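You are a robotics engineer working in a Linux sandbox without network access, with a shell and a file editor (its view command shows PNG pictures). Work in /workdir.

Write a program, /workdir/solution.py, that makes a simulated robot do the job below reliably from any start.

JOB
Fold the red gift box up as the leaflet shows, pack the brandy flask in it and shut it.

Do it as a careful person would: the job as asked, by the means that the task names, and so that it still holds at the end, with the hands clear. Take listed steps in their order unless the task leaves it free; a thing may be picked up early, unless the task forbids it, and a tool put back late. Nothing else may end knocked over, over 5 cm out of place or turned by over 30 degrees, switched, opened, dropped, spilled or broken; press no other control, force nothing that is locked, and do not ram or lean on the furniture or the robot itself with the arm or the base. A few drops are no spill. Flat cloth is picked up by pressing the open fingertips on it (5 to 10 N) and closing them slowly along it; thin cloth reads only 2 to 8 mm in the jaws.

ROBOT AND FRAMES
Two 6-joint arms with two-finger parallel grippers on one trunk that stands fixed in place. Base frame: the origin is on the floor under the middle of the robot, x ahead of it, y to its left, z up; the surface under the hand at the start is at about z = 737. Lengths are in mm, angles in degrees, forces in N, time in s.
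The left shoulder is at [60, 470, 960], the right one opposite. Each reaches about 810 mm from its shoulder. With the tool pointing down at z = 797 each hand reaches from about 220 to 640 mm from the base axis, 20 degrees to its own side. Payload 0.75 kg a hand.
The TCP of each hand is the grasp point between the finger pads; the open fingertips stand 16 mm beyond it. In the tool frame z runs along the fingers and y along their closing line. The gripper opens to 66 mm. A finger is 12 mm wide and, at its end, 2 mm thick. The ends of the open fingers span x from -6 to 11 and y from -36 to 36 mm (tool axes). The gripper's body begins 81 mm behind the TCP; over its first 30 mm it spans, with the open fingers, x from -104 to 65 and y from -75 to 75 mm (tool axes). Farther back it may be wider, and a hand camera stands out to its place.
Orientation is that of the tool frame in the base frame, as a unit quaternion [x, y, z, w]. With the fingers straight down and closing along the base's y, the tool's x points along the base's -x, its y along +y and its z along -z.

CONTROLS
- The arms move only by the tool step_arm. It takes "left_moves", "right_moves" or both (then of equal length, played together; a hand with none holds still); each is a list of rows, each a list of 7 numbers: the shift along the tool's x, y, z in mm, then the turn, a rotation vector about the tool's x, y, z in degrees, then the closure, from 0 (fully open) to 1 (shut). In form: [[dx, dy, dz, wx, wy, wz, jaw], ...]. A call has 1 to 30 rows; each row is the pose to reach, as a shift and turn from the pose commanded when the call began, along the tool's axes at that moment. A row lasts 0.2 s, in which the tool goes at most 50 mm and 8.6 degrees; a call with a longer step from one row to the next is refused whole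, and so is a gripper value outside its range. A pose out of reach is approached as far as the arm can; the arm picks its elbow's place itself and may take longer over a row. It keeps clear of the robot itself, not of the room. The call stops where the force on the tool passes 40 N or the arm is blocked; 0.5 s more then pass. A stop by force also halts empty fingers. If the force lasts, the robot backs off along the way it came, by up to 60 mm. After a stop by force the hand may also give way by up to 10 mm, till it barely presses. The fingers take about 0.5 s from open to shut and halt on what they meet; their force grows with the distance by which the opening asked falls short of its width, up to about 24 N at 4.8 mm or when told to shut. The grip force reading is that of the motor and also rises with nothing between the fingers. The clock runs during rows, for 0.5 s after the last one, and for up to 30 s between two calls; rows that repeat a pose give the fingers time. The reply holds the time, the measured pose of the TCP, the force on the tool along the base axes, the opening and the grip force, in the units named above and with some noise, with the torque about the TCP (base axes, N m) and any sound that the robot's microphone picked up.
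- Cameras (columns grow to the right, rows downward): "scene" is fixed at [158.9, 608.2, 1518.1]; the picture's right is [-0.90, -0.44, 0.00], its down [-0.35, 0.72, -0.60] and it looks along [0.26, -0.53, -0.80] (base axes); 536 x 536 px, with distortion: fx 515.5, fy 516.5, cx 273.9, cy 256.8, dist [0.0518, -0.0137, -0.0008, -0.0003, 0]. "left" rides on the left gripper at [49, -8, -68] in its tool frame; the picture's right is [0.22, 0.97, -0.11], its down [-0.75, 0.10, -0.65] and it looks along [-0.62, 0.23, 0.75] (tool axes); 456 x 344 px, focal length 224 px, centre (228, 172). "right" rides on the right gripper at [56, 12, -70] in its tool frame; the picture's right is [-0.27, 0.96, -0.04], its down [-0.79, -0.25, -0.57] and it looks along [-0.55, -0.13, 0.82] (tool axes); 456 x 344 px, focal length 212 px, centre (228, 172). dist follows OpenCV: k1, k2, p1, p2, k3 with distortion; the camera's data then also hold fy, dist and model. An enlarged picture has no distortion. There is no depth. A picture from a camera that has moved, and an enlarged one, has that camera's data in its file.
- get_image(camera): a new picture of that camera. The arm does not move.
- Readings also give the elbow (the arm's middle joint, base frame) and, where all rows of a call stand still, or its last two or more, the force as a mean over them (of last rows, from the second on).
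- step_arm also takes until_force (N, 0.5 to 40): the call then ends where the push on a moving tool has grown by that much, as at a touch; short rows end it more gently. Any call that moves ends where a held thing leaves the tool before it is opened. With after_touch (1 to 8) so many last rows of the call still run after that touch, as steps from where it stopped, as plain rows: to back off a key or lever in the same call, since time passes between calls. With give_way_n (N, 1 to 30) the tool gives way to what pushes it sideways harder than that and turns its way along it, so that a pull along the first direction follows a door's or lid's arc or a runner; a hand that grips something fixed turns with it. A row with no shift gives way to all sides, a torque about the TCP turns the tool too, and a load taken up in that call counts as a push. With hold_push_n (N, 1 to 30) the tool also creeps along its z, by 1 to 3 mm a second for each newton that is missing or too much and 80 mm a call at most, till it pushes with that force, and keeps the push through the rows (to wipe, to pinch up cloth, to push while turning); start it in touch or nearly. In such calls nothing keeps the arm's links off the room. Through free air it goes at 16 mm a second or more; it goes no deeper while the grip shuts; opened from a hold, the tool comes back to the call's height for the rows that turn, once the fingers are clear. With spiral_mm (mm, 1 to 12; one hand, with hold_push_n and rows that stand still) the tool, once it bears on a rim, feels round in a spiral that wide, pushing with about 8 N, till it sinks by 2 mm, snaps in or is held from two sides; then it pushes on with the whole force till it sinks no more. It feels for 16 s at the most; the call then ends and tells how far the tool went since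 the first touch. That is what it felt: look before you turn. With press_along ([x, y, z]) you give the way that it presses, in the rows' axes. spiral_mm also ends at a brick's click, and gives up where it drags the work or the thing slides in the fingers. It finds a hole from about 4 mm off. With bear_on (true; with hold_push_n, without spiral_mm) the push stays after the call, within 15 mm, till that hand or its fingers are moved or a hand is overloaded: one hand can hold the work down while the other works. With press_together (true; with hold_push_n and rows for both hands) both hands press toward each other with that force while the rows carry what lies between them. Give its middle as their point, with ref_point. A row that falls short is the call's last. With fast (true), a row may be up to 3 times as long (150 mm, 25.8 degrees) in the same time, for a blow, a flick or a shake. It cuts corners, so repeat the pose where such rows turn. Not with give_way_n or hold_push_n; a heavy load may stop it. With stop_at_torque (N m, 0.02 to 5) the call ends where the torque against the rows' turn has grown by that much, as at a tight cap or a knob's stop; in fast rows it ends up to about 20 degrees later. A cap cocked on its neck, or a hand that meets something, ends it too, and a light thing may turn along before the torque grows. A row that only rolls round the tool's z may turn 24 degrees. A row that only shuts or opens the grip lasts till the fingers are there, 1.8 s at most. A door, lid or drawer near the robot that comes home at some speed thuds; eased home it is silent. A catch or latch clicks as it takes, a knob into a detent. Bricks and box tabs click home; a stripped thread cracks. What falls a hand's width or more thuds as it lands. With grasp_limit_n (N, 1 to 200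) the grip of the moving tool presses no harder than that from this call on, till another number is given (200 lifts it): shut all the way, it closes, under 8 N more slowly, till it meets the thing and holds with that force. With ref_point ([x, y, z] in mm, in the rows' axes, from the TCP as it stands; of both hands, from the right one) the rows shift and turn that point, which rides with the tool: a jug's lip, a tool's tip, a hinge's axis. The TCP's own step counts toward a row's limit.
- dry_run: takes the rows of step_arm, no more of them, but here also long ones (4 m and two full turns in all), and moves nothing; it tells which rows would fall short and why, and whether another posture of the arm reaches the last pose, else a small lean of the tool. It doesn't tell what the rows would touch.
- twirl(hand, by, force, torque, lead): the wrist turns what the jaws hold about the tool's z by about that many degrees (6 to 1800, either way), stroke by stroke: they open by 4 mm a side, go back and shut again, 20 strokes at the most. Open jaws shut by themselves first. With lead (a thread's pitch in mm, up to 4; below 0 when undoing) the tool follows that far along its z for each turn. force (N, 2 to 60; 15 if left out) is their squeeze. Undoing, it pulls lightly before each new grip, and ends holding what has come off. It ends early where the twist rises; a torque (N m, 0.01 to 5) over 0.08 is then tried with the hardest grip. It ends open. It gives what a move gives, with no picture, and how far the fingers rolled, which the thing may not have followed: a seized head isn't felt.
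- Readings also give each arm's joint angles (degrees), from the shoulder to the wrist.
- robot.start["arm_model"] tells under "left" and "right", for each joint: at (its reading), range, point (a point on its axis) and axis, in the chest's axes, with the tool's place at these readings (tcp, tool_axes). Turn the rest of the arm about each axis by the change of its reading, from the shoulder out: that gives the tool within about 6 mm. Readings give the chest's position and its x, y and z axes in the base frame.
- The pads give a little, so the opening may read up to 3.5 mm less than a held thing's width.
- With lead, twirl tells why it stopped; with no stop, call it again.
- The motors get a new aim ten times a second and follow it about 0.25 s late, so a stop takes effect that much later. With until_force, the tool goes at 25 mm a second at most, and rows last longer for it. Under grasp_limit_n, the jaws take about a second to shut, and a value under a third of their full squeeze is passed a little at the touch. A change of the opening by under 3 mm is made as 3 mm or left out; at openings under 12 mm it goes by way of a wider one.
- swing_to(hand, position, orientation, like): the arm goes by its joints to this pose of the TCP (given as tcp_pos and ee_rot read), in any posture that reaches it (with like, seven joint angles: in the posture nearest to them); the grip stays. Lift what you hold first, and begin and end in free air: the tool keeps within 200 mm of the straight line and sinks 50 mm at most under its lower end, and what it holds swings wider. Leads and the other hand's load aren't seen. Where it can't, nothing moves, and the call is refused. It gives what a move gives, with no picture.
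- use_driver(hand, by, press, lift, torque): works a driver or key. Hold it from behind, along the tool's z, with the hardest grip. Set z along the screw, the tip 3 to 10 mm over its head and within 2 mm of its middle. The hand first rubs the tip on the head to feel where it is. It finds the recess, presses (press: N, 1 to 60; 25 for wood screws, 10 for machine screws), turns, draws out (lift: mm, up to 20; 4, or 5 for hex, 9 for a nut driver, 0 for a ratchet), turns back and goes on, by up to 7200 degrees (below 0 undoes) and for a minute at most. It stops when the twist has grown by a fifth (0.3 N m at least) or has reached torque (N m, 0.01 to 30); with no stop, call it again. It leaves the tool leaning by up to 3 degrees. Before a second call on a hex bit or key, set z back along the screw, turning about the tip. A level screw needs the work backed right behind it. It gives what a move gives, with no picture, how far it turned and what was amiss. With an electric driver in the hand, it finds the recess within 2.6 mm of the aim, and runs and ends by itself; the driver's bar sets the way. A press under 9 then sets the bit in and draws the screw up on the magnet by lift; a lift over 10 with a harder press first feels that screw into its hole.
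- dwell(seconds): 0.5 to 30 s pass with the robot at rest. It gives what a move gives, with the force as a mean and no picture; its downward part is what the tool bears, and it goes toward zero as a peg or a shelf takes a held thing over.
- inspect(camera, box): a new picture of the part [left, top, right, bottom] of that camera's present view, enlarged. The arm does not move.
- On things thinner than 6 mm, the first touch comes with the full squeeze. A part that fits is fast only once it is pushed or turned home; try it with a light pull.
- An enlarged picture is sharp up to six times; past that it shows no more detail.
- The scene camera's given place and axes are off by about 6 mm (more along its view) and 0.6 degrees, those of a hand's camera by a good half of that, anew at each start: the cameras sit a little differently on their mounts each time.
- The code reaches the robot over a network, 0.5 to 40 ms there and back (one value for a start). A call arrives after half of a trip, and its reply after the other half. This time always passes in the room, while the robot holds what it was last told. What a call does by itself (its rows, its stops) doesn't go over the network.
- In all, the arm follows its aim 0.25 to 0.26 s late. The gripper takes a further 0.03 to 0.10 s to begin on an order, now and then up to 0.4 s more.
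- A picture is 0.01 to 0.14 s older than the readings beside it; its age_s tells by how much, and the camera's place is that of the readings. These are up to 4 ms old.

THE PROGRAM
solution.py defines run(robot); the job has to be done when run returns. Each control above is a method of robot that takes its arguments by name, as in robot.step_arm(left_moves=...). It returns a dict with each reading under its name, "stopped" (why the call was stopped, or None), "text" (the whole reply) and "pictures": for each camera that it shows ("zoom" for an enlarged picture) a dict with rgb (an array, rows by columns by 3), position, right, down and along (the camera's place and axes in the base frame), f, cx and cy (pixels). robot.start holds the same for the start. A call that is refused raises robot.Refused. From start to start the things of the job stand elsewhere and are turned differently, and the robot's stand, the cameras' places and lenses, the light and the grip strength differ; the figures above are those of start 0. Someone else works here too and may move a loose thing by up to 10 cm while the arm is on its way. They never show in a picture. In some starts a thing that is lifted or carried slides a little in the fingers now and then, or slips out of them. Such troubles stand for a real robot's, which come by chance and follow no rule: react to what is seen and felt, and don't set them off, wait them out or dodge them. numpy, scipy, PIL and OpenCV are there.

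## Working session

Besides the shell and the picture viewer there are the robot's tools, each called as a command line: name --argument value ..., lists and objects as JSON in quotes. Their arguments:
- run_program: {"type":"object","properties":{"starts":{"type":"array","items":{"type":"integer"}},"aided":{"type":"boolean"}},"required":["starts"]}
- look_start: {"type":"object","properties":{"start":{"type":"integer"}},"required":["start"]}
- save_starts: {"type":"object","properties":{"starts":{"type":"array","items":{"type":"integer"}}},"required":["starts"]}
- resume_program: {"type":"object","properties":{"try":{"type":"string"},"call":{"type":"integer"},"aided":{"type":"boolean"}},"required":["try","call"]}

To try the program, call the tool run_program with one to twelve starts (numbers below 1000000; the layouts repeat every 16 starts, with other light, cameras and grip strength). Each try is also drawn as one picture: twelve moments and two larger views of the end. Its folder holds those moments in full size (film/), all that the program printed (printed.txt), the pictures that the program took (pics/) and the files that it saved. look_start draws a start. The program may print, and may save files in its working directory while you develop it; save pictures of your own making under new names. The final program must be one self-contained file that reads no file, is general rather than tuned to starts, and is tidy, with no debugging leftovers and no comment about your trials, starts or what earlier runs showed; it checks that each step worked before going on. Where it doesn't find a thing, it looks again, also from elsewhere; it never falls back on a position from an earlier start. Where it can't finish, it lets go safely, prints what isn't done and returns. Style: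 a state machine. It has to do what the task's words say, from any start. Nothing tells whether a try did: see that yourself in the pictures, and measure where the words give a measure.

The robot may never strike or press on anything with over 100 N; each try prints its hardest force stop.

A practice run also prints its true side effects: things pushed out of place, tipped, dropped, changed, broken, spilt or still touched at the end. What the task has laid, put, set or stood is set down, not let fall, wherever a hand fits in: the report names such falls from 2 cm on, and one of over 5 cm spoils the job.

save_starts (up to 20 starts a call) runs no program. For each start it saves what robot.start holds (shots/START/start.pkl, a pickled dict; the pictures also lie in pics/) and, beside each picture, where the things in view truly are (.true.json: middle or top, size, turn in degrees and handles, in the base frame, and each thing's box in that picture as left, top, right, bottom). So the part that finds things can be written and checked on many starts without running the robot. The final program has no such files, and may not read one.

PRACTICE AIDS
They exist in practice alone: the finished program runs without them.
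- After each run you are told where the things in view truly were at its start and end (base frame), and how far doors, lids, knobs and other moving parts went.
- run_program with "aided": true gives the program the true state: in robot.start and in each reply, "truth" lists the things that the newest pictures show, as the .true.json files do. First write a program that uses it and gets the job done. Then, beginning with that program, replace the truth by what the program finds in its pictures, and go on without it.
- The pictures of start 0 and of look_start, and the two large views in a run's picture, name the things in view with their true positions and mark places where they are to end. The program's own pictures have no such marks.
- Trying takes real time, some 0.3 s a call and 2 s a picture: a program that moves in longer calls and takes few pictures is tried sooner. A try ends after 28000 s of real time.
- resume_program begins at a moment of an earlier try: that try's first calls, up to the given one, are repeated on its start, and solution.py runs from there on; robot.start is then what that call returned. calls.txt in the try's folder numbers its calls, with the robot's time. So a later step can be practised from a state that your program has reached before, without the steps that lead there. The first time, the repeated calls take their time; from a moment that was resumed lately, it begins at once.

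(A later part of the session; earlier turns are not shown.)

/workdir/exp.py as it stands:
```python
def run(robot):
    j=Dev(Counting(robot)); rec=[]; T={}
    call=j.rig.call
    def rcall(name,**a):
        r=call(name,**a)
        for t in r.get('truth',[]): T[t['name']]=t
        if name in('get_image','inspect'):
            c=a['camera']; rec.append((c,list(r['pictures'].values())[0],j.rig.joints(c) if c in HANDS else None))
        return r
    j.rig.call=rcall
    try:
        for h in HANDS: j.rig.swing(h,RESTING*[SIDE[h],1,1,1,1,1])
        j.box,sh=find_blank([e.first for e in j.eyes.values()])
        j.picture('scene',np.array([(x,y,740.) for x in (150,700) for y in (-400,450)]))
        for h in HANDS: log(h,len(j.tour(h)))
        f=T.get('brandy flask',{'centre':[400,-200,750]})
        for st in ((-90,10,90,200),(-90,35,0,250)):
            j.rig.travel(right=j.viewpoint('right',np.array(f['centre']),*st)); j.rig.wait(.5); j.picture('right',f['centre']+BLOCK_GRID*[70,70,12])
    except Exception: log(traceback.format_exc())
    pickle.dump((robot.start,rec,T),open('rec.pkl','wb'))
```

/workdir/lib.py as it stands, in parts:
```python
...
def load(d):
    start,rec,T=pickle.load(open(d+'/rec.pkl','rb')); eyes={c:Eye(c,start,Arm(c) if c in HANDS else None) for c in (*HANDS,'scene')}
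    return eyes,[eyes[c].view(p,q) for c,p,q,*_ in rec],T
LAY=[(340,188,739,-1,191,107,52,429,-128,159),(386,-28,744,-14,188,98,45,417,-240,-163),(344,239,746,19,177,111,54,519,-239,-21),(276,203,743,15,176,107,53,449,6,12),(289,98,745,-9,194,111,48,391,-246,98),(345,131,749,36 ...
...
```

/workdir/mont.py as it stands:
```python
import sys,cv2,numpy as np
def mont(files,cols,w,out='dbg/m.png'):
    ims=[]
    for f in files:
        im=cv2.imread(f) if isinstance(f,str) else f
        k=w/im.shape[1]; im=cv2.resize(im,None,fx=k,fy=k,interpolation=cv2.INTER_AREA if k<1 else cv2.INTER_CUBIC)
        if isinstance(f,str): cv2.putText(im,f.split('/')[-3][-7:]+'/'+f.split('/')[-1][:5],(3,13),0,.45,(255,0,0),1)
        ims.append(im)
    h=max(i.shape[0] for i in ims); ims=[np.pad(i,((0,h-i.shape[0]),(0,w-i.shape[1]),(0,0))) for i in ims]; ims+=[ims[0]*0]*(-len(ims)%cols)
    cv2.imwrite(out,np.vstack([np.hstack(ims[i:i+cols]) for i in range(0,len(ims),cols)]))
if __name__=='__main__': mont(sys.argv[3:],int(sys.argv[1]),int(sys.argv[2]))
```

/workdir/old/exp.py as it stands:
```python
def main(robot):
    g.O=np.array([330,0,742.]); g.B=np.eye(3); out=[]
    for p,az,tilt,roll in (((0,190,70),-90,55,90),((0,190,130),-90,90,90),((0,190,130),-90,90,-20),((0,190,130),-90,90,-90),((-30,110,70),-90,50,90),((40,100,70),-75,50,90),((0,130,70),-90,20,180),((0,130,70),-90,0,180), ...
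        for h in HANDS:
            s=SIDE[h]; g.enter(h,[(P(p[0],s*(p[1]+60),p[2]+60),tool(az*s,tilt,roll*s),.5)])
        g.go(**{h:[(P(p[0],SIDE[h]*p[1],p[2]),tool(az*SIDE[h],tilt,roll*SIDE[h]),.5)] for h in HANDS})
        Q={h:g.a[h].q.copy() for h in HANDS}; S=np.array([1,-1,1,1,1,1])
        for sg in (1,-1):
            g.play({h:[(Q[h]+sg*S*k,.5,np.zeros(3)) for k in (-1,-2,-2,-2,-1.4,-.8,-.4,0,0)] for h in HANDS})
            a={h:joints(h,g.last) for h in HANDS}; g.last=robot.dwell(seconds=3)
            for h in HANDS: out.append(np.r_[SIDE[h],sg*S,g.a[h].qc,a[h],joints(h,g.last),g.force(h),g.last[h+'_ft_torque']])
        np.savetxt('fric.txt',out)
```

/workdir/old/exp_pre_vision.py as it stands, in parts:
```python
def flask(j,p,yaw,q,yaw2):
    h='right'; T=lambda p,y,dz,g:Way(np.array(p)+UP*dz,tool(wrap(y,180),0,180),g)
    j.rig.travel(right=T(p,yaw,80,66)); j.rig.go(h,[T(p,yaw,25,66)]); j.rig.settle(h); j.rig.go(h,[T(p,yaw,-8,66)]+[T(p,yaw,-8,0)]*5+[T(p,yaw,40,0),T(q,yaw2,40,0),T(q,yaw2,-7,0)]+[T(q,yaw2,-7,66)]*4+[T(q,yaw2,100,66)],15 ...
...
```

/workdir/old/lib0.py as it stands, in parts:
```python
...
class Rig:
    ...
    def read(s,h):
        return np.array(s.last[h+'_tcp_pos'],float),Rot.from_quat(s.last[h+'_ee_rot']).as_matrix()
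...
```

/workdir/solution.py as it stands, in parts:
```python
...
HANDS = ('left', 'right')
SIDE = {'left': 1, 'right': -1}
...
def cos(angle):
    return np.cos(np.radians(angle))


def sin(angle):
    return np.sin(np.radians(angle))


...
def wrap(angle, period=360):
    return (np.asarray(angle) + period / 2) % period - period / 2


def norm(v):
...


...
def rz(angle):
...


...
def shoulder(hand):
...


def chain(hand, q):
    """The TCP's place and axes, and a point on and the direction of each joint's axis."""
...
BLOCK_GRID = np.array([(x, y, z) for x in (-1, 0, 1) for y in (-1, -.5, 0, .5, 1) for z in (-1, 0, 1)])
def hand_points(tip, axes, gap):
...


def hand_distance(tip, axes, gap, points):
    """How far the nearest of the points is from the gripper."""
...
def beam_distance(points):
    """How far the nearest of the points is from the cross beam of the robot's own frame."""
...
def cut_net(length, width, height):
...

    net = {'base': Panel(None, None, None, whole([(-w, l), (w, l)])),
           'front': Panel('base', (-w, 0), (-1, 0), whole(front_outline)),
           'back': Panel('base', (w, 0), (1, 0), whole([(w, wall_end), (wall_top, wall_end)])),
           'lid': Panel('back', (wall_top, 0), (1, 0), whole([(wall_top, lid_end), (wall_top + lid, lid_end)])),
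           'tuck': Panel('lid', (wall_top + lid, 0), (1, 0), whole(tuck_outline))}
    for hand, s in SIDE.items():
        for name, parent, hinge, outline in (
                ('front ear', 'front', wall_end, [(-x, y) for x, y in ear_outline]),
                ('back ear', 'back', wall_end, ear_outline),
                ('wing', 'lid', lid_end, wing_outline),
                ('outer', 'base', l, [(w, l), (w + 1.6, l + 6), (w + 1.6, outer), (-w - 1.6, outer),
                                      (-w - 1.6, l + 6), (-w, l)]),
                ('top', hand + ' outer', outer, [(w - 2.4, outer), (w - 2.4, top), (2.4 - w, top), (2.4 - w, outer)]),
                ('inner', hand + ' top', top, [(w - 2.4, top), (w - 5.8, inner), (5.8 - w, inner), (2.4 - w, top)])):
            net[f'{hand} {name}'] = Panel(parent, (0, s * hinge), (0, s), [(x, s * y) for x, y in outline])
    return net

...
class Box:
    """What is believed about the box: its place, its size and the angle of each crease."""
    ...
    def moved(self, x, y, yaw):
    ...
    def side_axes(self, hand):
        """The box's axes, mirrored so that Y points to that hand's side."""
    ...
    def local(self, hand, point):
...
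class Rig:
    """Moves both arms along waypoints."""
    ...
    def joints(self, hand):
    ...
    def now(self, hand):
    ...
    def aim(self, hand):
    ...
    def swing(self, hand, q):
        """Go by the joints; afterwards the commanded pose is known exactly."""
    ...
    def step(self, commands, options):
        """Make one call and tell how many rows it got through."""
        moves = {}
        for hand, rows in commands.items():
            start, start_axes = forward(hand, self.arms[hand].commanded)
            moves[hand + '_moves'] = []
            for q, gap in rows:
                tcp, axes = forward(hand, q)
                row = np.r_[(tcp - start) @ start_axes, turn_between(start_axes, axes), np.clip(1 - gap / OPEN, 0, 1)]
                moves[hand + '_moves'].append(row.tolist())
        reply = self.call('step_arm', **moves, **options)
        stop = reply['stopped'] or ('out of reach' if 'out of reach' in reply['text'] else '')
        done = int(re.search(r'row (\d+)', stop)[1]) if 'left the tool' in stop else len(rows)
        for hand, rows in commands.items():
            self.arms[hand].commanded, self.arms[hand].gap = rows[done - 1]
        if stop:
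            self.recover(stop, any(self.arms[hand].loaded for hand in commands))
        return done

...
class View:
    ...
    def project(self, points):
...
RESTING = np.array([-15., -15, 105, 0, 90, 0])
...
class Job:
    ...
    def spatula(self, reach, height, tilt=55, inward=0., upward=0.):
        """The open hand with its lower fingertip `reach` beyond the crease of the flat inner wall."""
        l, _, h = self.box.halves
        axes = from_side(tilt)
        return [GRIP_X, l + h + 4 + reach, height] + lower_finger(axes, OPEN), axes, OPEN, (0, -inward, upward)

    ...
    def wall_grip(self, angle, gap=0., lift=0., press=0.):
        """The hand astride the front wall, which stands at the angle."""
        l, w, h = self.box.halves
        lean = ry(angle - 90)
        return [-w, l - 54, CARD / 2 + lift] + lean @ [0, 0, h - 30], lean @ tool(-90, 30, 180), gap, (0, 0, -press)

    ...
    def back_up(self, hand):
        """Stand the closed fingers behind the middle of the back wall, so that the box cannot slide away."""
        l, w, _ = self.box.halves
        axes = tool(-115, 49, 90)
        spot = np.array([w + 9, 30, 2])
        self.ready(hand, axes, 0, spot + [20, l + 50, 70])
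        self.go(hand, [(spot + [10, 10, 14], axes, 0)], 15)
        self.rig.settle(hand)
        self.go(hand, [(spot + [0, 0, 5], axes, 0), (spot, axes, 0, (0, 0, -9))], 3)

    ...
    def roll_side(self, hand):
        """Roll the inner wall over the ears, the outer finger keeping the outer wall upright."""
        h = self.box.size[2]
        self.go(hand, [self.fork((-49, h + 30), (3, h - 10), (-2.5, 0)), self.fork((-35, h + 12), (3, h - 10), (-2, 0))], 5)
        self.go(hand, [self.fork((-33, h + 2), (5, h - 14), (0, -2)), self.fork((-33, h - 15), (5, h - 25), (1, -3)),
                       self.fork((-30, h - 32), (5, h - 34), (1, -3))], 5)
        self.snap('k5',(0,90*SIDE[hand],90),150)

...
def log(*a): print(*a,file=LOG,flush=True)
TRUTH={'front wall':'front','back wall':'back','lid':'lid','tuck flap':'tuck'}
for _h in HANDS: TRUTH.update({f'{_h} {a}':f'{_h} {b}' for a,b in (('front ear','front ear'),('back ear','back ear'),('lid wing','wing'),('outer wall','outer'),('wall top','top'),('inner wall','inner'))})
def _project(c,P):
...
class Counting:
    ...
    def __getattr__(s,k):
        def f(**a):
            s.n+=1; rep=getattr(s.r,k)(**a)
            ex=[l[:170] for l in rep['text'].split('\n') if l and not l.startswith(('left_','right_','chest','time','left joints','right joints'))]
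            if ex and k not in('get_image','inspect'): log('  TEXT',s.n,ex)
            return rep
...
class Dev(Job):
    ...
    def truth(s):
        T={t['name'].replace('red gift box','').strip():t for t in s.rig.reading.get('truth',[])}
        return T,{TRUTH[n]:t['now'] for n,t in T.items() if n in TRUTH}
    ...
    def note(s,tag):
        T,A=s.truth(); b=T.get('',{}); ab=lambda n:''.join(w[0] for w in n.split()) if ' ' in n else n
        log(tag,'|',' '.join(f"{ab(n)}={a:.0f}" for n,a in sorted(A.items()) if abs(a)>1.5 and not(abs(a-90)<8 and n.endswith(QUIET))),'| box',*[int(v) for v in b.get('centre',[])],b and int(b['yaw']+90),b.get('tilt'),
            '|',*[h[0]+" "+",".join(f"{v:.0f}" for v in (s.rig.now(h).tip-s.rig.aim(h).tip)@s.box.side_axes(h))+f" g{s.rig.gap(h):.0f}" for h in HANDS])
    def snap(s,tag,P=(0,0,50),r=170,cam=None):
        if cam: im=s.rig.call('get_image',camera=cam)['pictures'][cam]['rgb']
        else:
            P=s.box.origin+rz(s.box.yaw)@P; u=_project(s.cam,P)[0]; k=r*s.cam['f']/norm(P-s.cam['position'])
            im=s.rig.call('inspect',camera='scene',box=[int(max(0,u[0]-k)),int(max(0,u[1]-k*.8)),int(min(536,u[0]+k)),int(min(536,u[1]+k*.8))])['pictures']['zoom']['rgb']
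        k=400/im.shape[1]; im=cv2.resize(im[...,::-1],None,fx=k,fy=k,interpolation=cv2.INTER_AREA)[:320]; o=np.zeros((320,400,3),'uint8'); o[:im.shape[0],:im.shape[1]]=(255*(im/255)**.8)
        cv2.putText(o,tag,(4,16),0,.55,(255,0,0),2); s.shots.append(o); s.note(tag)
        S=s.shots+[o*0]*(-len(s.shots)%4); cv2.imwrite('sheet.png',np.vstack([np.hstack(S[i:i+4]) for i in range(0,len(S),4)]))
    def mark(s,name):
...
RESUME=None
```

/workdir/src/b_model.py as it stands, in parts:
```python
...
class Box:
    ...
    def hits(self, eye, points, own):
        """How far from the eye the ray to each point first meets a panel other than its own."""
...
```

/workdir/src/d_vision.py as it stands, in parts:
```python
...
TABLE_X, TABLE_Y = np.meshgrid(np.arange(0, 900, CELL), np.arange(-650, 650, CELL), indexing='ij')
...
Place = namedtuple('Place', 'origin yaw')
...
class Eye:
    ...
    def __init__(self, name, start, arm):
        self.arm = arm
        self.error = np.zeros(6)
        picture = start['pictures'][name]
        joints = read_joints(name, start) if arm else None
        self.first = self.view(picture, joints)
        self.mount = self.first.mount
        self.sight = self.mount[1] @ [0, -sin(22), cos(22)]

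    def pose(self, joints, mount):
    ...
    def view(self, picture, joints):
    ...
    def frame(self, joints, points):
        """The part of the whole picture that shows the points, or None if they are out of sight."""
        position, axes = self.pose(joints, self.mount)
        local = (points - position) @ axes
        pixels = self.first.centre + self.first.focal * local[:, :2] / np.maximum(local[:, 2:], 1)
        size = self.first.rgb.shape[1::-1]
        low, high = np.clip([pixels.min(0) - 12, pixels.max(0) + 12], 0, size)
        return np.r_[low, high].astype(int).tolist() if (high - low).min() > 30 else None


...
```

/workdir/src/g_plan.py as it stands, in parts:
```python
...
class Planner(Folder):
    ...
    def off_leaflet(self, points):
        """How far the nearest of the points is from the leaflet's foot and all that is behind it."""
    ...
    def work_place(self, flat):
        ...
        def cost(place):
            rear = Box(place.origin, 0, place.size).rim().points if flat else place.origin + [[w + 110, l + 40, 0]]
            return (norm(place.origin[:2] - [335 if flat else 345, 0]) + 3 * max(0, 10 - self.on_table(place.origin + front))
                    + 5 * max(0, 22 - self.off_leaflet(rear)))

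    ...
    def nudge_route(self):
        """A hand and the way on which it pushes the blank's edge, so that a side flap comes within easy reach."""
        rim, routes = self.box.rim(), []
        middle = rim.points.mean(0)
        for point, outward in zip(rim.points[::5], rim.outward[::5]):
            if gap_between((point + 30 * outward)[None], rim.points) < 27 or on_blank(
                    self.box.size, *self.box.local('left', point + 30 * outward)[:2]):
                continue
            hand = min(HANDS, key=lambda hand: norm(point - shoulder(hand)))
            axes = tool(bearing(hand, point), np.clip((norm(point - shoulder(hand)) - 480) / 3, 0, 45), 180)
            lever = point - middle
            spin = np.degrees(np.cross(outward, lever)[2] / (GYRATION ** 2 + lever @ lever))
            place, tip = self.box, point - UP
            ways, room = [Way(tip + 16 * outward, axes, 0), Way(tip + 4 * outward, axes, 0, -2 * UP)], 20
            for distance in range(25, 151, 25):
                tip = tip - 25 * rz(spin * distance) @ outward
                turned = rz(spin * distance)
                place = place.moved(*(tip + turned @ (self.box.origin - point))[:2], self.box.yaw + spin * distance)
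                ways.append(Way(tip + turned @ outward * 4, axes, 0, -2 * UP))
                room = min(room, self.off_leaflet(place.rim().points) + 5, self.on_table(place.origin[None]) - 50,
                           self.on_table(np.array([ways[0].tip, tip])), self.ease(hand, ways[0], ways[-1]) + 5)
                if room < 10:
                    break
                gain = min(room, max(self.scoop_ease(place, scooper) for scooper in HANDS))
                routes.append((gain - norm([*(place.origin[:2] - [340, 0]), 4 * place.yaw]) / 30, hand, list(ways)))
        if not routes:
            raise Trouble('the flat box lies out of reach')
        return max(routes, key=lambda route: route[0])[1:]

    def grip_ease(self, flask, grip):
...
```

```bash
cd /workdir && python - <<'E'
s=open('src/d_vision.py').read()
s=s.replace('''        self.first = self.view(picture, joints)
        self.mount = self.first.mount
''','''        self.first = self.view(picture, joints)
        self.mount, self.size = self.first.mount, picture['rgb'].shape[1::-1]
''').replace("        size = self.first.rgb.shape[1::-1]\n","").replace("+ 12], 0, size)","+ 12], 0, self.size)")
open('src/d_vision.py','w').write(s)
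E
cat > dev.py <<'E'


# ---- development hooks
import pickle, base64, traceback, sys, copy, zlib, io
np.set_printoptions(precision=0,suppress=True,linewidth=200)
LOG=open('log.txt','w'); FULL=open('full.txt','w')
def log(*a): print(*a,file=LOG,flush=True); print(*a,file=FULL,flush=True)
TRUTH={'front wall':'front','back wall':'back','lid':'lid','tuck flap':'tuck'}
for _h in HANDS: TRUTH.update({f'{_h} {a}':f'{_h} {b}' for a,b in (('front ear','front ear'),('back ear','back ear'),('lid wing','wing'),('outer wall','outer'),('wall top','top'),('inner wall','inner'))})
ab=lambda n:''.join(w[0] for w in n.split()) if ' ' in n else n
class _U(pickle.Unpickler):
    def persistent_load(s,n): return globals()[n]
class _P(pickle.Pickler):
    def persistent_id(s,o): return o.__name__ if isinstance(o,type) and o.__name__ in('Box','Arm','Eye','View','Place','Way','Grip','Rig') else None
def dumps(o): f=io.BytesIO(); _P(f).dump(o); return zlib.compress(f.getvalue())
def loads(b): return _U(io.BytesIO(zlib.decompress(b))).load()
class Counting:
    def __init__(s,r,n=0): s.r=r; s.n=n; s.start=r.start; s.Refused=r.Refused; s.pics=0
    def __getattr__(s,k):
        def f(**a):
            s.n+=1; rep=getattr(s.r,k)(**a); s.pics+=k in('get_image','inspect')
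            ex=[l[:170] for l in rep['text'].split('\n') if l and not l.startswith(('left_','right_','chest','time','left joints','right joints'))]
            if ex and k not in('get_image','inspect'): log('  TEXT',s.n,ex)
            return rep
        return f
class Dev(Job):
    shots=[]; looks=[]; gauge=None; known={}
    def hook(s):
        call=s.rig.call
        def logged(name,**a):
            r=call(name,**a); T,A=s.truth(); s.known={**s.known,**A,**{k:T[k] for k in('','brandy flask') if k in T}}
            if name in('step_arm','dwell') and a.get('seconds',9)>.5:
                f=sys._getframe(1)
                while isinstance(f.f_locals.get('self'),Rig) or f.f_code.co_name in('go','go_both','roll'): f=f.f_back
                if f.f_code.co_name not in('tour','rest','face'): print(s.rig.robot.n,f'{f.f_code.co_name}+{f.f_lineno-f.f_code.co_firstlineno}',s.status(),file=FULL,flush=True)
            return r
        s.rig.call=logged
    def truth(s):
        T={t['name'].replace('red gift box','').strip():t for t in s.rig.reading.get('truth',[])}
        return T,{TRUTH[n]:t['now'] for n,t in T.items() if n in TRUTH}
    def true_place(s,t,yaw=90):
        o,c,d=s.gauge; return (*(o+rz(d)@(t['centre']-c))[:2],float(wrap(t['yaw']+yaw+d)))
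    def status(s):
        T,A=s.truth(); b=T.get(''); old=s.__dict__.setdefault('shown',{}); new={n:a for n,a in A.items() if abs(a-old.get(n,0))>2.5}; old.update(new)
        d=f"{np.array(s.true_place(b))-[*s.box.origin[:2],s.box.yaw]} t{b['tilt']}" if b and s.gauge else ''
        return ' '.join([*(f"{ab(n)}={a:.0f}" for n,a in sorted(new.items())),' '.join(d.replace('.','').split()),
            *[h[0]+" "+",".join(f"{v:.0f}" for v in (s.rig.now(h).tip-s.rig.aim(h).tip)@s.box.side_axes(h))+f" g{s.rig.gap(h):.0f}" for h in HANDS if False],
            *[h[0]+" "+",".join(f"{v:.0f}" for v in s.box.local(h,s.rig.now(h).tip))+f" g{s.rig.gap(h):.0f}" for h in HANDS if s.box and s.box.local(h,s.rig.now(h).tip)[2]<215]])
    def survey(s):
        super().survey(); b=s.known.get('')
        if b: s.gauge=(s.box.origin.copy(),np.array(b['centre']),s.box.yaw-b['yaw']-90)
        log('box',s.box.origin,round(s.box.yaw),s.box.size,'flask',s.flask and (s.flask.origin[:2],s.flask.yaw),'leaf',s.leaflet.origin[:2],s.leaflet.yaw,'edge',5*np.argmax(s.table[:,130]>0))
        for e in s.eyes.values(): e.first.rgb=np.zeros((4,4,3),'float32')
    def measure(s,views,*a):
        t=s.box.moved(*s.true_place(s.known[''])) if s.gauge else None
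        if t: t.angles.update({k:v for k,v in s.known.items() if k in TRUTH.values() and (k in s.truth()[1] or abs(v-t.angles.get(k,0))<25)})
        s.looks.append((s.state,s.rig.robot.pics,[(n,v.joints) for v in views for n,e in s.eyes.items() if e is v.eye],{h:(s.rig.joints(h),s.rig.gap(h)) for h in HANDS},copy.deepcopy(s.box),a,t,list(s.truth()[1])))
        open('looks.pkl','wb').write(dumps((s.eyes,s.looks)))
        b=t if USE_TRUTH else super().measure(views,*a)
        if t: print('   look err',np.r_[b.origin[:2]-t.origin[:2],b.yaw-t.yaw],*[f'{ab(n)}:{b.angles.get(n,0):.0f}/{v:.0f}' for n,v in t.angles.items() if abs(v-b.angles.get(n,0))>4],file=FULL,flush=True)
        else: print('   look',b.origin[:2],round(b.yaw),*[f'{ab(n)}={v:.0f}' for n,v in b.angles.items() if abs(v-s.box.angles.get(n,0))>3 or n in a[0]],file=FULL,flush=True)
        return b
    def snap(s,tag):
        v=s.picture('scene',s.box.origin+[0,0,50]+BLOCK_GRID*[110,150,50]); im=cv2.resize(v.rgb[...,::-1],(320,320),interpolation=cv2.INTER_AREA); o=(255*(im/255)**.8).astype('uint8').copy()
        cv2.putText(o,tag,(4,16),0,.5,(255,0,0),2); s.shots.append(o)
        S=s.shots+[o*0]*(-len(s.shots)%5); cv2.imwrite('sheet.png',np.vstack([np.hstack(S[i:i+5]) for i in range(0,len(S),5)]))
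    def mark(s):
        d={k:v for k,v in s.__dict__.items() if k!='rig'}
        open(f'mark_{s.rig.robot.n}.pkl','wb').write(dumps((s.rig.robot.n,d,s.rig.arms))); log(f'#{s.rig.robot.n}',s.state)
def run(robot):
    j=Dev(Counting(robot)); j.hook(); j.state=next(iter(STATES))
    if RESUME: j.rig.robot.n,d,j.rig.arms=loads(base64.b64decode(RESUME)); j.__dict__.update(d)
    try:
        for _ in range(40):
            j.mark()
            if j.state in(None,STOP): break
            state=j.state; j.advance()
            if j.box: j.snap(state)
    except Exception: log([l.strip().split(', in ')[-1] for l in traceback.format_exc().split(chr(10)) if ", in " in l][1:],traceback.format_exc().split(chr(10))[-2]); j.snap('error')
if not hasattr(Job,'advance'): Dev.advance=lambda j:setattr(j,'state',STATES[j.state](j))
E
cat > mk.py <<'E'
"""python mk.py -> final build;  python mk.py dev [truth] [stop=STATE] [RUN_startN:CALL]"""
import sys,glob,base64
s=''.join(open(f).read() for f in sorted(glob.glob('src/*.py'))); A=sys.argv[1:]
if A:
    r=None; stop='-'
    for a in A:
        if a.startswith('stop='): stop=a[5:]
        elif ':' in a: d,n=a.split(':'); r=base64.b64encode(open(f'runs/{d}/mark_{n}.pkl','rb').read()).decode()
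    s+=open('dev.py').read()+open('exp.py').read()+f'RESUME={r!r}\nSTOP={stop!r}\nUSE_TRUTH={"truth" in A}\n'
open('solution.py','w').write(s.rstrip()+'\n')
E
: > exp.py
cat > fake.py <<'E'
"""python fake.py LAYOUTS: offline dry run; flags reach, beam, table, hand-hand and (in travel) hand-box clearances"""
import os; exec(open('/workdir/lib.py').read()); os.chdir('/tmp'); exec(open('/workdir/dev.py').read()); os.chdir('/workdir')
class Fake(FakeRobot):
    class Refused(Exception): pass
    def any(s,**k): return {'text':'click','stopped':None,'pictures':{**s.start['pictures'],'zoom':s.start['pictures']['scene']}}
    inspect=dwell=get_image=step_arm=swing_to=any
Rig.joints=lambda g,h:g.arms[h].target if g.arms[h].target is not None else RESTING*[SIDE[h],1,1,1,1,1]
Rig.gap=lambda g,h:max(53 if j.state in('clear the table','pack the flask') else 2,g.arms[h].gap)
class F(Job):
    lower_tip=lambda j,h:np.zeros(3)
    def picture(s,*a): pass
    def look_at_flask(s,*a): pass
    def measure(s,*a): return s.box
    def nudge_route(s):
        h,W=super().nudge_route(); u=(W[0].tip-W[1].tip)/12; p=W[1].tip-4*u; r=p-s.box.rim().points.mean(0); a=np.degrees(np.cross(u,r)[2]/(GYRATION**2+r@r))*25*(len(W)-2)
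        out.append(f'nudge {h[0]} at {s.box.local("left",p)[:2]} by {25*(len(W)-2)}'); s.box=s.box.moved(*(W[-1].tip+rz(a)@(s.box.origin-W[1].tip))[:2],s.box.yaw+a); out.append(f'{s.box.origin[:2]} {s.box.yaw:.0f}'); s.nudged=True; return h,W
    def parking_move(s):
        g,p=super().parking_move(); out.append(f'park {g.hand[0]}{g.tilt},{g.along} e{s.grip_ease(s.flask,g):.0f} {p.origin[:2]}'); return g,p
    def survey(s):
        for h in HANDS: s.rig.swing(h,RESTING*[SIDE[h],1,1,1,1,1])
        z=L[2]-1.5; s.box=Box([L[0],L[1],z],L[3],L[4:7]); s.flask=Place(np.array([L[7],L[8],z]),L[9]); x,y,a,e=ROOM.get(i,(L[0]+300,L[1],0,L[0]-150))
        s.leaflet=Place(np.array([x,y,z]),a); s.table=np.minimum((TABLE_X-e)*cos(a)+TABLE_Y*sin(a),TABLE_Y+440)
exec(open('fake_extra.py').read())
play=Rig.play
def checked(g,paths):
    f=sys._getframe(1); tr=f.f_code.co_name=='travel'
    while isinstance(f.f_locals.get('self'),Rig) or f.f_code.co_name in('go','go_both','ready','withdraw','face','look','rest'): f=f.f_back
    up=lambda k,v:v<6 and worst.__setitem__((f.f_code.co_name,k),min(worst.get((f.f_code.co_name,k),1e9),v))
    R=j.box.rim().points
    for i in range(0,max(map(len,paths.values())),2):
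        A={}
        for h in HANDS:
            q,gap=paths[h][i][:2] if h in paths else (g.arms[h].target,g.arms[h].gap); A[h]=(*g.arms[h].pose(q),gap); P=hand_points(*A[h])
            if h in paths:
                up(h[0]+'table',P[:225,2].min()-j.box.origin[2]); up(h[0]+'beam',beam_distance(P)); up(h[0]+'q4',q[4]-2); up(h[0]+'reach',540-norm(chain(h,q)[2][3]-shoulder(h))); up(h[0]+'leaf',j.off_leaflet(P-(P[:,2:]-740)*[.5,0,0]))
                if tr: up(h[0]+'box',hand_distance(*A[h],R)-8)
        up('hands',min(hand_distance(*A[a],hand_points(*A[b])) for a,b in (HANDS,HANDS[::-1])))
    play(g,paths)
Rig.play=checked
for i in map(int,sys.argv[1:]):
    L=LAY[i]; j=F(Fake()); j.state=next(iter(STATES)); worst={}; out=[]; t=time.time()
    try:
        for _ in range(30):
            if j.state: j.state=STATES[j.state](j)
    except Trouble as e: out.append(f'TROUBLE {j.state}: {e}')
    print(i,j.state or '',j.rolling.origin[:2],*out,'|',*[f'{a}.{b}={v:.0f}' for (a,b),v in worst.items()],f'{time.time()-t:.0f}s',flush=True)
E
echo "ROOM={1:(655,75,4,250),2:(670,195,-7,215),6:(670,320,6,295),7:(570,145,-13,140),9:(595,155,-7,180),12:(705,185,2,275),5:(590,362,15,260)}" > fake_extra.py
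export OMP_NUM_THREADS=1 OPENBLAS_NUM_THREADS=1; (python fake.py 0 1 2 3 4 5 6 7 > /tmp/a.txt 2>&1 & python fake.py 8 9 10 11 12 13 14 15 > /tmp/b.txt 2>&1; wait; cat /tmp/a.txt /tmp/b.txt | cut -c1-420)
```

```text
0  [335.   0.] park r20,-15 e20 [ 520. -340.] | guide_wings.lreach=-4 shut_lid.lbeam=0 7s
1  [335.   0.] park r0,-15 e30 [ 520. -340.] | guide_wings.lreach=2 shut_lid.lbeam=0 4s
2  [335.   0.] park r20,-15 e27 [ 520. -340.] nudge l at [190. 122.] by 100 [313. 189.] 2 | guide_wings.lreach=-8 shut_lid.lbeam=0 7s
3  [285.   0.] park r40,-15 e11 [ 480. -340.] | guide_wings.lreach=-6 shut_lid.lbeam=1 7s
4  [305.   0.] park r0,-15 e33 [ 500. -340.] | guide_wings.lreach=-6 shut_lid.lbeam=0 6s
5  [350.   0.] park l54,-40 e-8 [ 460. -190.] park r0,-15 e13 [ 540. -340.] nudge l at [170. 115.] by 150 [322.  41.] 10 | pick_flask.lreach=-23 carry_flask.lreach=-23 carry_flask.lq4=4 set_flask_down.lreach=-23 move_flask_aside.lreach=-18 guide_wings.lreach=-1 shut_lid.lbeam=0 9s
6  [375.  15.] park r40,-15 e18 [ 560. -340.] nudge l at [169. 119.] by 150 [386.  88.] -3 | guide_wings.lreach=-20 7s
7  [285.  30.] park r54,-15 e7 [ 460. -340.] | guide_wings.lreach=4 shut_lid.lbeam=3 6s
8  [285.   0.] park r0,-15 e19 [ 460. -340.] | guide_wings.lleaf=3 guide_wings.lreach=-4 shut_lid.lbeam=0 6s
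9 fetch the blank [285.  30.] park r0,-15 e16 [ 460. -340.] TROUBLE fetch the blank: the flat box lies out of reach | 3s
10  [335.   0.] park r0,-15 e24 [ 520. -340.] nudge l at [135. 109.] by 150 [342.  54.] 8 | guide_wings.lreach=-7 shut_lid.lbeam=0 6s
11  [335.   0.] park r0,-15 e27 [ 520. -340.] | shut_lid.lbeam=4 7s
12  [365.   0.] park r0,-15 e22 [ 560. -340.] nudge l at [182. 122.] by 150 [363.  78.] -0 | guide_wings.lreach=-5 shut_lid.lbeam=1 6s
13  [335.   0.] park r0,-15 e0 [ 520. -340.] | guide_wings.lreach=-0 shut_lid.lbeam=3 7s
14  [335.   0.] park r20,-15 e15 [ 520. -340.] | guide_wings.lreach=-2 shut_lid.lbeam=2 7s
15  [335.   0.] park r40,-15 e12 [ 520. -340.] | guide_wings.lreach=1 shut_lid.lbeam=0 8s
```

```bash
cd /workdir && python - <<'E'
s=open('src/g_plan.py').read()
s=s.replace("        middle = rim.points.mean(0)\n","        middle, crowded = rim.points.mean(0), min(self.off_leaflet(rim.points), 10)\n").replace("self.off_leaflet(place.rim().points) + 5,","self.off_leaflet(place.rim().points) - crowded + 15,")
s=s.replace("[335 if flat else 345, 0]","([335, 0] if flat else [302 + w, 15])")
open('src/g_plan.py','w').write(s)
E
python fake.py 2 9 1| cut -c1-300; python mk.py dev truth
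```

```text
2  [335.   0.] park r20,-15 e27 [ 520. -340.] nudge l at [190. 122.] by 100 [313. 189.] 2 | twist_wing.rreach=-4 guide_wings.lreach=-12 back_up.rreach=5 9s
9  [285.  30.] park r0,-15 e16 [ 460. -340.] nudge l at [-21. 197.] by 150 [294.  40.] -34 | twist_wing.rreach=-3 guide_wings.lreach=-13 back_up.rreach=5 shut_lid.lq4=5 8s
1  [335.   0.] park r0,-15 e30 [ 520. -340.] | guide_wings.lreach=2 shut_lid.lbeam=5 5s
```

run_program --starts '[1,2]' --aided true

```text
start 1: the program ran to its end; ended at 1093 s after 496 calls; force stops 0; side effects: none; picture: runs/067_start1/film.png
truly, at the start (base frame, mm): red gift box middle [386.0, -28.0, 744.0], turned -104.0 degrees; brandy flask middle [417.0, -240.0, 755.0], turned -163.0 degrees; red gift box inside top [390.0, -29.0, 745.0], turned -104.0 degrees; red gift box left front ear middle [345.0, 97.0, 744.0], turned to -0.0 degrees (shut 90.0, open 0.0); red gift box left outer wall middle [414.0, 85.0, 744.0], turned to -0.0 degrees (shut 90.0, open 0.0); red gift box left wall top middle [420.0, 110.0, 744.0], turned to 0.0 degrees (shut 90.0, open 0.0); red gift box left inner wall middle [426.0, 134.0, 744.0], turned to 0.0 degrees (shut 90.0, open 0.0); red gift box front wall middle [317.0, -11.0, 744.0], turned to 0.0 degrees (shut 90.0, open 0.0); red gift box left back ear middle [481.0, 63.0, 744.0], turned to 0.0 degrees (shut 90.0, open 0.0); red gift box back wall middle [456.0, -46.0, 744.0], turned to -0.0 degrees (shut 90.0, open 0.0); red gift box left lid wing middle [548.0, 33.0, 744.0], turned to 0.0 degrees (shut 90.0, open 0.0); red gift box right inner wall middle [346.0, -191.0, 744.0], turned to 0.0 degrees (shut 90.0, open 0.0); red gift box right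 front ear middle [291.0, -120.0, 744.0], turned to -0.0 degrees (shut 90.0, open 0.0); red gift box right back ear middle [427.0, -154.0, 744.0], turned to 0.0 degrees (shut 90.0, open 0.0); red gift box right wall top middle [352.0, -167.0, 744.0], turned to 0.0 degrees (shut 90.0, open 0.0); red gift box right outer wall middle [358.0, -142.0, 744.0], turned to -0.0 degrees (shut 90.0, open 0.0)
truly, at the end (base frame, mm): red gift box middle [324.0, -16.0, 744.0], turned -69.0 degrees; brandy flask middle [336.0, -30.0, 758.0], turned -77.0 degrees; red gift box inside top [327.0, -14.0, 745.0], turned -69.0 degrees; red gift box left lid wing middle [316.0, 77.0, 833.0], turned to 63.5 degrees (shut 90.0, open 0.0); red gift box left wall top middle [292.0, 70.0, 788.0], turned to 94.4 degrees (shut 90.0, open 0.0); red gift box left back ear middle [318.0, 79.0, 765.0], turned to 89.4 degrees (shut 90.0, open 0.0); red gift box left outer wall middle [291.0, 73.0, 766.0], turned to 89.4 degrees (shut 90.0, open 0.0); red gift box left inner wall middle [293.0, 66.0, 766.0], turned to 84.7 degrees (shut 90.0, open 0.0); red gift box lid middle [360.0, -2.0, 835.0], turned to 10.7 degrees (shut 90.0, open 0.0); red gift box tuck flap middle [334.0, -12.0, 883.0], turned to 72.6 degrees (shut 90.0, open 0.0); red gift box back wall middle [370.0, 2.0, 766.0], turned to 90.9 degrees (shut 90.0, open 0.0); red gift box right lid wing middle [380.0, -92.0, 833.0], turned to 59.1 degrees (shut 90.0, open 0.0); red gift box right wall top middle [356.0, -101.0, 788.0], turned to 94.6 degrees (shut 90.0, open 0.0); red gift box right front ear middle [330.0, -111.0, 765.0], turned to 89.4 degrees (shut 90.0, open 0.0); red gift box right outer wall middle [357.0, -104.0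, 766.0], turned to 89.4 degrees (shut 90.0, open 0.0); red gift box front wall middle [278.0, -33.0, 766.0], turned to 89.4 degrees (shut 90.0, open 0.0)
truly, parts that move: red gift box left front ear turns from 90 (shut) to 0 (open) degrees: -0 at the start, -0 to 153.1 on the way, 89.4 at the end; red gift box left outer wall turns from 90 (shut) to 0 (open) degrees: -0 at the start, -6.4 to 90.6 on the way, 89.4 at the end; red gift box left wall top turns from 90 (shut) to 0 (open) degrees: 0 at the start, -3.6 to 112.1 on the way, 94.4 at the end; red gift box left inner wall turns from 90 (shut) to 0 (open) degrees: 0 at the start, 0 to 97.7 on the way, 84.7 at the end; red gift box front wall turns from 90 (shut) to 0 (open) degrees: 0 at the start, 0 to 91.7 on the way, 89.4 at the end; red gift box left back ear turns from 90 (shut) to 0 (open) degrees: 0 at the start, -4.7 to 161.6 on the way, 89.4 at the end; red gift box back wall turns from 90 (shut) to 0 (open) degrees: -0 at the start, -0.1 to 137.7 on the way, 90.9 at the end; red gift box left lid wing turns from 90 (shut) to 0 (open) degrees: 0 at the start, 0 to 109.1 on the way, 63.5 at the end

start 2: the program ran to its end; ended at 190 s after 104 calls; force stops 1, the hardest at 40 N; side effects: gift box is still touched; gift box right inner is still touched; picture: runs/067_start2/film.png
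truly, at the start (base frame, mm): red gift box middle [344.0, 239.0, 746.0], turned -71.0 degrees; brandy flask middle [519.0, -239.0, 757.0], turned -21.0 degrees; red gift box inside top [348.0, 240.0, 748.0], turned -71.0 degrees; red gift box front wall middle [266.0, 213.0, 746.0], turned to 0.0 degrees (shut 90.0, open 0.0); red gift box back wall middle [423.0, 265.0, 746.0], turned to -0.0 degrees (shut 90.0, open 0.0); red gift box left outer wall middle [307.0, 349.0, 746.0], turned to -0.0 degrees (shut 90.0, open 0.0); red gift box right front ear middle [302.0, 110.0, 746.0], turned to -0.0 degrees (shut 90.0, open 0.0); red gift box left front ear middle [233.0, 317.0, 746.0], turned to -0.0 degrees (shut 90.0, open 0.0); red gift box right outer wall middle [381.0, 129.0, 746.0], turned to -0.0 degrees (shut 90.0, open 0.0); red gift box left back ear middle [386.0, 368.0, 746.0], turned to 0.0 degrees (shut 90.0, open 0.0); red gift box right inner wall middle [400.0, 72.0, 746.0], turned to -0.0 degrees (shut 90.0, open 0.0); red gift box left wall top middle [298.0, 378.0, 746.0], turned to -0.0 degrees (shut 90.0, open 0.0); red gift box right back ear middle [456.0, 161.0, 746.0], turned to 0.0 degrees (shut 90.0, open 0.0); red gift box right wall top middle [391.0, 100.0, 746.0], turned to -0.0 degrees (shut 90.0, open 0.0); red gift box left inner wall middle [288.0, 406.0, 746.0], turned to -0.0 degrees (shut 90.0, open 0.0); red gift box lid middle [499.0, 291.0, 746.0], turned to -0.0 degrees (shut 90.0, open 0.0)
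truly, at the end (base frame, mm): red gift box middle [332.0, 180.0, 746.0], turned -92.0 degrees; brandy flask middle [516.0, -319.0, 757.0], turned 79.0 degrees; red gift box inside top [336.0, 180.0, 748.0], turned -92.0 degrees; red gift box right inner wall middle [325.0, 5.0, 747.0], turned to 0.4 degrees (shut 90.0, open 0.0); red gift box back wall middle [414.0, 177.0, 746.0], turned to 0.0 degrees (shut 90.0, open 0.0); red gift box right wall top middle [326.0, 34.0, 746.0], turned to 0.2 degrees (shut 90.0, open 0.0); red gift box right outer wall middle [327.0, 65.0, 746.0], turned to -0.0 degrees (shut 90.0, open 0.0); red gift box left outer wall middle [336.0, 296.0, 746.0], turned to 0.0 degrees (shut 90.0, open 0.0); red gift box front wall middle [249.0, 184.0, 746.0], turned to 0.0 degrees (shut 90.0, open 0.0); red gift box right back ear middle [408.0, 68.0, 746.0], turned to 0.0 degrees (shut 90.0, open 0.0); red gift box left back ear middle [417.0, 286.0, 746.0], turned to 0.0 degrees (shut 90.0, open 0.0); red gift box left wall top middle [337.0, 327.0, 746.0], turned to -0.0 degrees (shut 90.0, open 0.0); red gift box right front ear middle [246.0, 75.0, 746.0], turned to 0.0 degrees (shut 90.0, open 0.0); red gift box left front ear middle [255.0, 293.0, 746.0], turned to 0.0 degrees (shut 90.0, open 0.0); red gift box lid middle [495.0, 174.0, 746.0], turned to -0.0 degrees (shut 90.0, open 0.0); red gift box left inner wall middle [339.0, 356.0, 746.0], turned to -0.0 degrees (shut 90.0, open 0.0)
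truly, parts that move: red gift box front wall turns from 90 (shut) to 0 (open) degrees: 0 at the start, 0 to 0 on the way, 0 at the end; red gift box back wall turns from 90 (shut) to 0 (open) degrees: -0 at the start, -0 to -0 on the way, 0 at the end; red gift box left outer wall turns from 90 (shut) to 0 (open) degrees: -0 at the start, -0 to -0 on the way, 0 at the end; red gift box right front ear turns from 90 (shut) to 0 (open) degrees: -0 at the start, -0 to -0 on the way, 0 at the end; red gift box left front ear turns from 90 (shut) to 0 (open) degrees: -0 at the start, -0 to -0 on the way, 0 at the end; red gift box right outer wall turns from 90 (shut) to 0 (open) degrees: -0 at the start, -0 to -0 on the way, -0 at the end; red gift box left back ear turns from 90 (shut) to 0 (open) degrees: 0 at the start, 0 to 0 on the way, 0 at the end; red gift box right inner wall turns from 90 (shut) to 0 (open) degrees: -0 at the start, -0 to 0.4 on the way, 0.4 at the end
```

```bash
cd /workdir; cat runs/067_start2/full.txt | tail -22 | cut -c1-200; echo; cat runs/067_start1/log.txt | cut -c1-160; sed -n '/pack the flask/,$p' runs/067_start1/full.txt | cut -c1-120
```

```text
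#75 clear the table
#76 fetch the blank
77 fetch_blank+4 [ 0 0 -0] t0 l 189,139,91 g0
78 fetch_blank+5 [ 0 0 -0] t0 l 191,138,14 g0
79 fetch_blank+6 [-14 -58 -21] t0 l 164,7,0 g0
80 fetch_blank+7 [-14 -58 -21] t0 l 172,29,89 g0
   look err [0. 0. 0.]
#87 fetch the blank
88 press_down+2 [0 0 0] t0 l 25,50,106 g60
89 press_down+3 [0 0 0] t0 l 23,0,19 g60
90 press_down+4 [-0 -1 0] t0 l 24,0,6 g60
   look err [0. 0. 0.]
96 ready+1 [0 0 0] t0 l 24,1,6 g60 r 24,193,128 g66
97 scoop+10 [0 0 0] t0 l 24,1,6 g60 r 27,193,41 g66
98 scoop+11 [0 0 0] t0 l 24,1,6 g60 r 26,191,41 g66
99 scoop+11 [0 0 0] t0 l 24,1,6 g60 r 25,191,39 g66
100 scoop+13 [0 0 0] t0 l 25,1,6 g60 r 25,182,30 g66
101 scoop+18 [0 0 0] t0 l 25,1,6 g60 r -0,160,57 g66
102 scoop+19 [0 0 0] t0 l 25,1,6 g60 r 24,190,35 g66
  TEXT 103 ['stops so far: 1, the hardest at 40 N', 'stopped in row 8 (left hand): the force on the tool passed its limit at 40 N (the readings are from after the stop); the commanded pose is now the 
103 scoop+13 [ 1 -0 0] t0 l 24,1,7 g60 r 24,182,30 g66
['<lambda>', 'fetch_blank', 'take_flap', 'scoop', 'go', 'go', 'move', 'play', 'send', 'step', 'recover'] <run_path>.Trouble: a move ended early: stopped in row 8 (left hand): the force on the tool pas

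#0 find the things
box [382. -27. 740.] -14 [189.  98.  45.] flask (array([ 415., -240.]), -160) leaf [650. 120.] 5 edge 250
#81 clear the table
#96 clear the table
#97 fetch the blank
#126 raise the long walls
#173 fold the left ears
#210 fold the right ears
#251 fold the right side
  TEXT 275 ['heard: click']
#290 fold the left side
  TEXT 322 ['heard: click', 'stopped in row 8 (left hand): the held thing left the tool; the commanded pose is now the measured one']
#346 fold the tuck
#367 fold the left wing
#387 fold the right wing
#422 pack the flask
#451 guide the wings in
['<lambda>', 'tuck_wings', 'require'] <run_path>.Trouble: the lid crease stands at 11 degrees
#422 pack the flask
423 withdraw+4 [2 0 0] t0 l -47,42,18 g2
424 leave_front_wall+2 [2 0 0] t0 l -47,41,18 g20
425 withdraw+4 [2 0 0] t0 l -71,151,138 g20
   look err [0. 0. 0.]
434 pick_flask+3 [0 0 0] t0 r 39,428,138 g66
435 pick_flask+6 [0 0 0] t0 r 25,421,43 g66
436 pick_flask+7 [0 0 0] t0 r 22,421,43 g66
437 pick_flask+7 [0 0 0] t0 r 24,421,42 g66
440 pick_flask+13 [0 0 0] t0 r 18,418,11 g66
441 pick_flask+14 [0 0 0] t0 r 18,418,11 g53
442 carry_flask+1 [0 0 0] t0 r -24,129,80 g53
443 carry_flask+1 [0 0 0] t0 r -7,-1,67 g53
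444 pack_flask+17 [0 0 0] t0 r -5,-2,67 g53
445 pack_flask+17 [0 0 0] t0 r -7,-0,65 g53
446 pack_flask+17 [0 0 0] t0 r -8,-0,65 g53
447 set_flask_down+1 [-1 -0 0] t0 r -0,0,13 g53
448 set_flask_down+3 [-1 -0 0] t0 r -0,0,13 g57
449 pack_flask+19 [-2 -0 0] t0 r -41,190,140 g57
450 pack_flask+19 [-2 -0 0] t0 r -40,199,143 g57
#451 guide the wings in
   look err [0. 0. 0.]
458 guide_wings+23 [0 0 0] t0 l 77,161,115 g28 r 84,152,180 g50
459 guide_wings+24 [0 0 0] t0 l 78,111,115 g28 r 76,102,146 g50
460 guide_wings+25 [0 0 0] t0 l 78,110,112 g28 r 77,101,147 g50
461 guide_wings+25 [0 0 0] t0 l 77,111,114 g28 r 77,101,146 g50
462 guide_wings+25 [0 0 0] t0 l 79,110,116 g28 r 77,102,146 g50
463 guide_wings+26 lw=108 lid=-20 rw=90 tuck=89 [-10 3 -3] t0 l 58,71,117 g28 r 52,69,124 g50
464 guide_wings+28 [-10 3 -3] t0 l 58,71,117 g28 r 52,69,124 g50
465 guide_wings+28 [-10 4 -3] t0 l 57,72,117 g28 r 52,67,124 g50
466 guide_wings+28 [-11 5 -3] t0 l 58,74,117 g28 r 51,67,124 g50
467 guide_wings+29 lid=-11 [-11 5 -3] t0 l 46,75,116 g28 r 37,67,126 g51
468 guide_wings+28 [-11 5 -3] t0 l 46,75,116 g28 r 37,67,126 g51
469 guide_wings+28 [-11 5 -3] t0 l 45,75,116 g28 r 36,67,126 g50
470 guide_wings+28 [-11 5 -3] t0 l 45,75,118 g28 r 35,67,126 g50
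471 guide_wings+29 lid=5 rw=85 tuck=94 [-11 5 -4] t0 l 28,76,112 g28 r 14,66,121 g51
472 guide_wings+28 [-11 5 -4] t0 l 27,75,112 g28 r 13,67,121 g51
473 guide_wings+28 [-11 5 -4] t0 l 26,76,111 g28 r 13,67,119 g51
474 guide_wings+28 [-11 5 -4] t0 l 26,76,111 g28 r 13,67,119 g51
475 guide_wings+29 lid=20 tuck=97 [-11 5 -4] t0 l 12,76,101 g28 r -4,66,111 g51
476 guide_wings+28 tuck=101 [-11 5 -4] t0 l 11,76,100 g28 r -5,66,110 g51
477 guide_wings+28 tuck=106 [-11 5 -4] t0 l 10,76,100 g28 r -6,66,108 g51
478 guide_wings+28 [-11 5 -4] t0 l 9,76,100 g28 r -6,66,108 g51
479 guide_wings+29 rw=81 [-7 5 -2] t0 l 1,75,89 g28 r -20,68,90 g50
480 guide_wings+28 [-7 5 -2] t0 l 1,76,89 g28 r -20,68,91 g50
481 guide_wings+28 [-6 5 -1] t0 l 1,76,89 g28 r -19,69,90 g50
482 guide_wings+28 lid=36 [-6 4 0] t0 l 1,76,89 g28 r -19,69,90 g50
483 guide_wings+29 ri=85 rt=96 [-6 4 0] t0 l 2,75,85 g29 r -24,69,77 g50
484 guide_wings+30 lw=64 lid=12 rw=59 [-35 -3 18] t0 l -8,85,55 g21 r -44,113,101 g50
485 withdraw+4 tuck=73 [-35 -3 18] t0 l -8,85,55 g21 r -43,157,126 g50
486 guide_wings+33 [-35 -4 19] t0 l -8,86,53 g21 r -44,157,126 g50
487 guide_wings+33 [-38 -6 20] t0 l -12,81,56 g21 r -44,157,126 g50
488 guide_wings+33 [-37 -7 20] t0 l -11,80,56 g21 r -44,157,126 g50
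489 guide_wings+34 [-37 -7 20] t0 l -11,80,56 g21 r -44,157,126 g50
490 withdraw+4 [-37 -10 20] t0 l 6,153,128 g21 r -44,157,126 g50
   look err [0. 0. 0.]
['<lambda>', 'tuck_wings', 'require'] <run_path>.Trouble: the lid crease stands at 11 degrees
```

```bash
cd /workdir
ls -l --time-style=+%T runs/067_start1/mark_{0,81,451}.pkl runs/067_start1/{solution.py,film.png} | awk '{print $6,$7}'; grep -E "scoop" runs/067_start1/full.txt | head -8; cat >> lib.py <<'E'
def looks(d):
    import os; cw=os.getcwd(); os.chdir('/tmp'); exec(open('/workdir/dev.py').read(),globals()); os.chdir(cw)
    eyes,L=loads(open(f'runs/{d}/looks.pkl','rb').read()); F=sorted((f for f in glob.glob(f'runs/{d}/pics/*.png') if '/000_' not in f),key=lambda f:int(f.split('/')[-1].split('_')[0]))
    for state,n,cams,hands,prior,a,t,fresh in L:
        V=[]
        for (c,q),f in zip(cams,F[n-len(cams):n]):
            p=json.load(open(f[:-3]+'json')); p['rgb']=cv2.imread(f)[...,::-1]; V.append(eyes[c].view(p,q))
        yield state,V,{h:(eyes[h].arm,*hands[h]) for h in HANDS},prior,a,t,fresh
def draw(v,b=None,col=(0,255,0)):
    o=v.rgb[...,::-1].astype('uint8').copy()
    if b:
        r=b.rim(); k=b.hits(v.position,r.points,r.panels)>norm(r.points-v.position)-2
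        for u in v.project(r.points[k]):
            if np.abs(u).max()<2000: cv2.circle(o,tuple(int(x) for x in u.round()),1,col,-1)
    return o
E
cat > t13.py <<'E'
exec(open('lib.py').read())
L=list(looks('067_start1')); print(len(L),[(i,l[0][-9:],*l[4][0]) for i,l in enumerate(L) if l[4][0]])
ims=[]
for k in range(3): ims+=[cv2.resize(draw(L[i][1][k]),(400,302),interpolation=cv2.INTER_AREA) for i in (3,7,13,24)]
mont(ims,4,400)
E
python t13.py | cut -c1-700
```

```text
00:00:00 runs/067_start1/film.png
06:34:32 runs/067_start1/mark_0.pkl
07:06:42 runs/067_start1/mark_451.pkl
06:37:28 runs/067_start1/mark_81.pkl
06:34:31 runs/067_start1/solution.py
107 scoop+10 [0 0 0] t0 l 25,178,40 g66 r 24,70,8 g46
108 scoop+11 [0 0 0] t0 l 26,178,41 g66 r 24,70,8 g46
109 scoop+11 [0 0 0] t0 l 25,178,39 g66 r 24,70,8 g46
110 scoop+13 [1 0 0] t0 l 24,169,30 g66 r 25,71,8 g46
111 scoop+18 li=16 lt=13 [1 0 0] t0 l 22,162,54 g66 r 25,70,8 g46
112 scoop+19 li=2 lt=-0 [1 0 0] t0 l 25,178,36 g66 r 25,70,8 g46
113 scoop+13 lo=4 [1 0 0] t0 l 17,155,30 g66 r 25,70,8 g46
136 scoop+10 [0 0 0] t0 l 24,0,6 g60 r 24,179,39 g66
27 [(1, 'the blank', 'left_inner', 'left_outer'), (3, 'ong walls', 'front', 'back', 'lid', 'left_inner', 'right_inner'), (6, 'left ears', 'left front ear'), (7, 'left ears', 'left back ear'), (10, 'ight ears', 'right front ear'), (11, 'ight ears', 'right back ear'), (13, 'ight side', 'right outer', 'right top', 'right inner', 'right front ear', 'right back ear', 'back'), (16, 'left side', 'left outer', 'left top', 'left inner', 'left front ear', 'left back ear', 'back'), (18, ' the tuck', 'lid', 'tuck'), (20, 'left wing', 'left wing'), (23, 'ight wing', 'right wing'), (26, ' wings in', 'lid', 'left_wing', 'right_wing')]
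```

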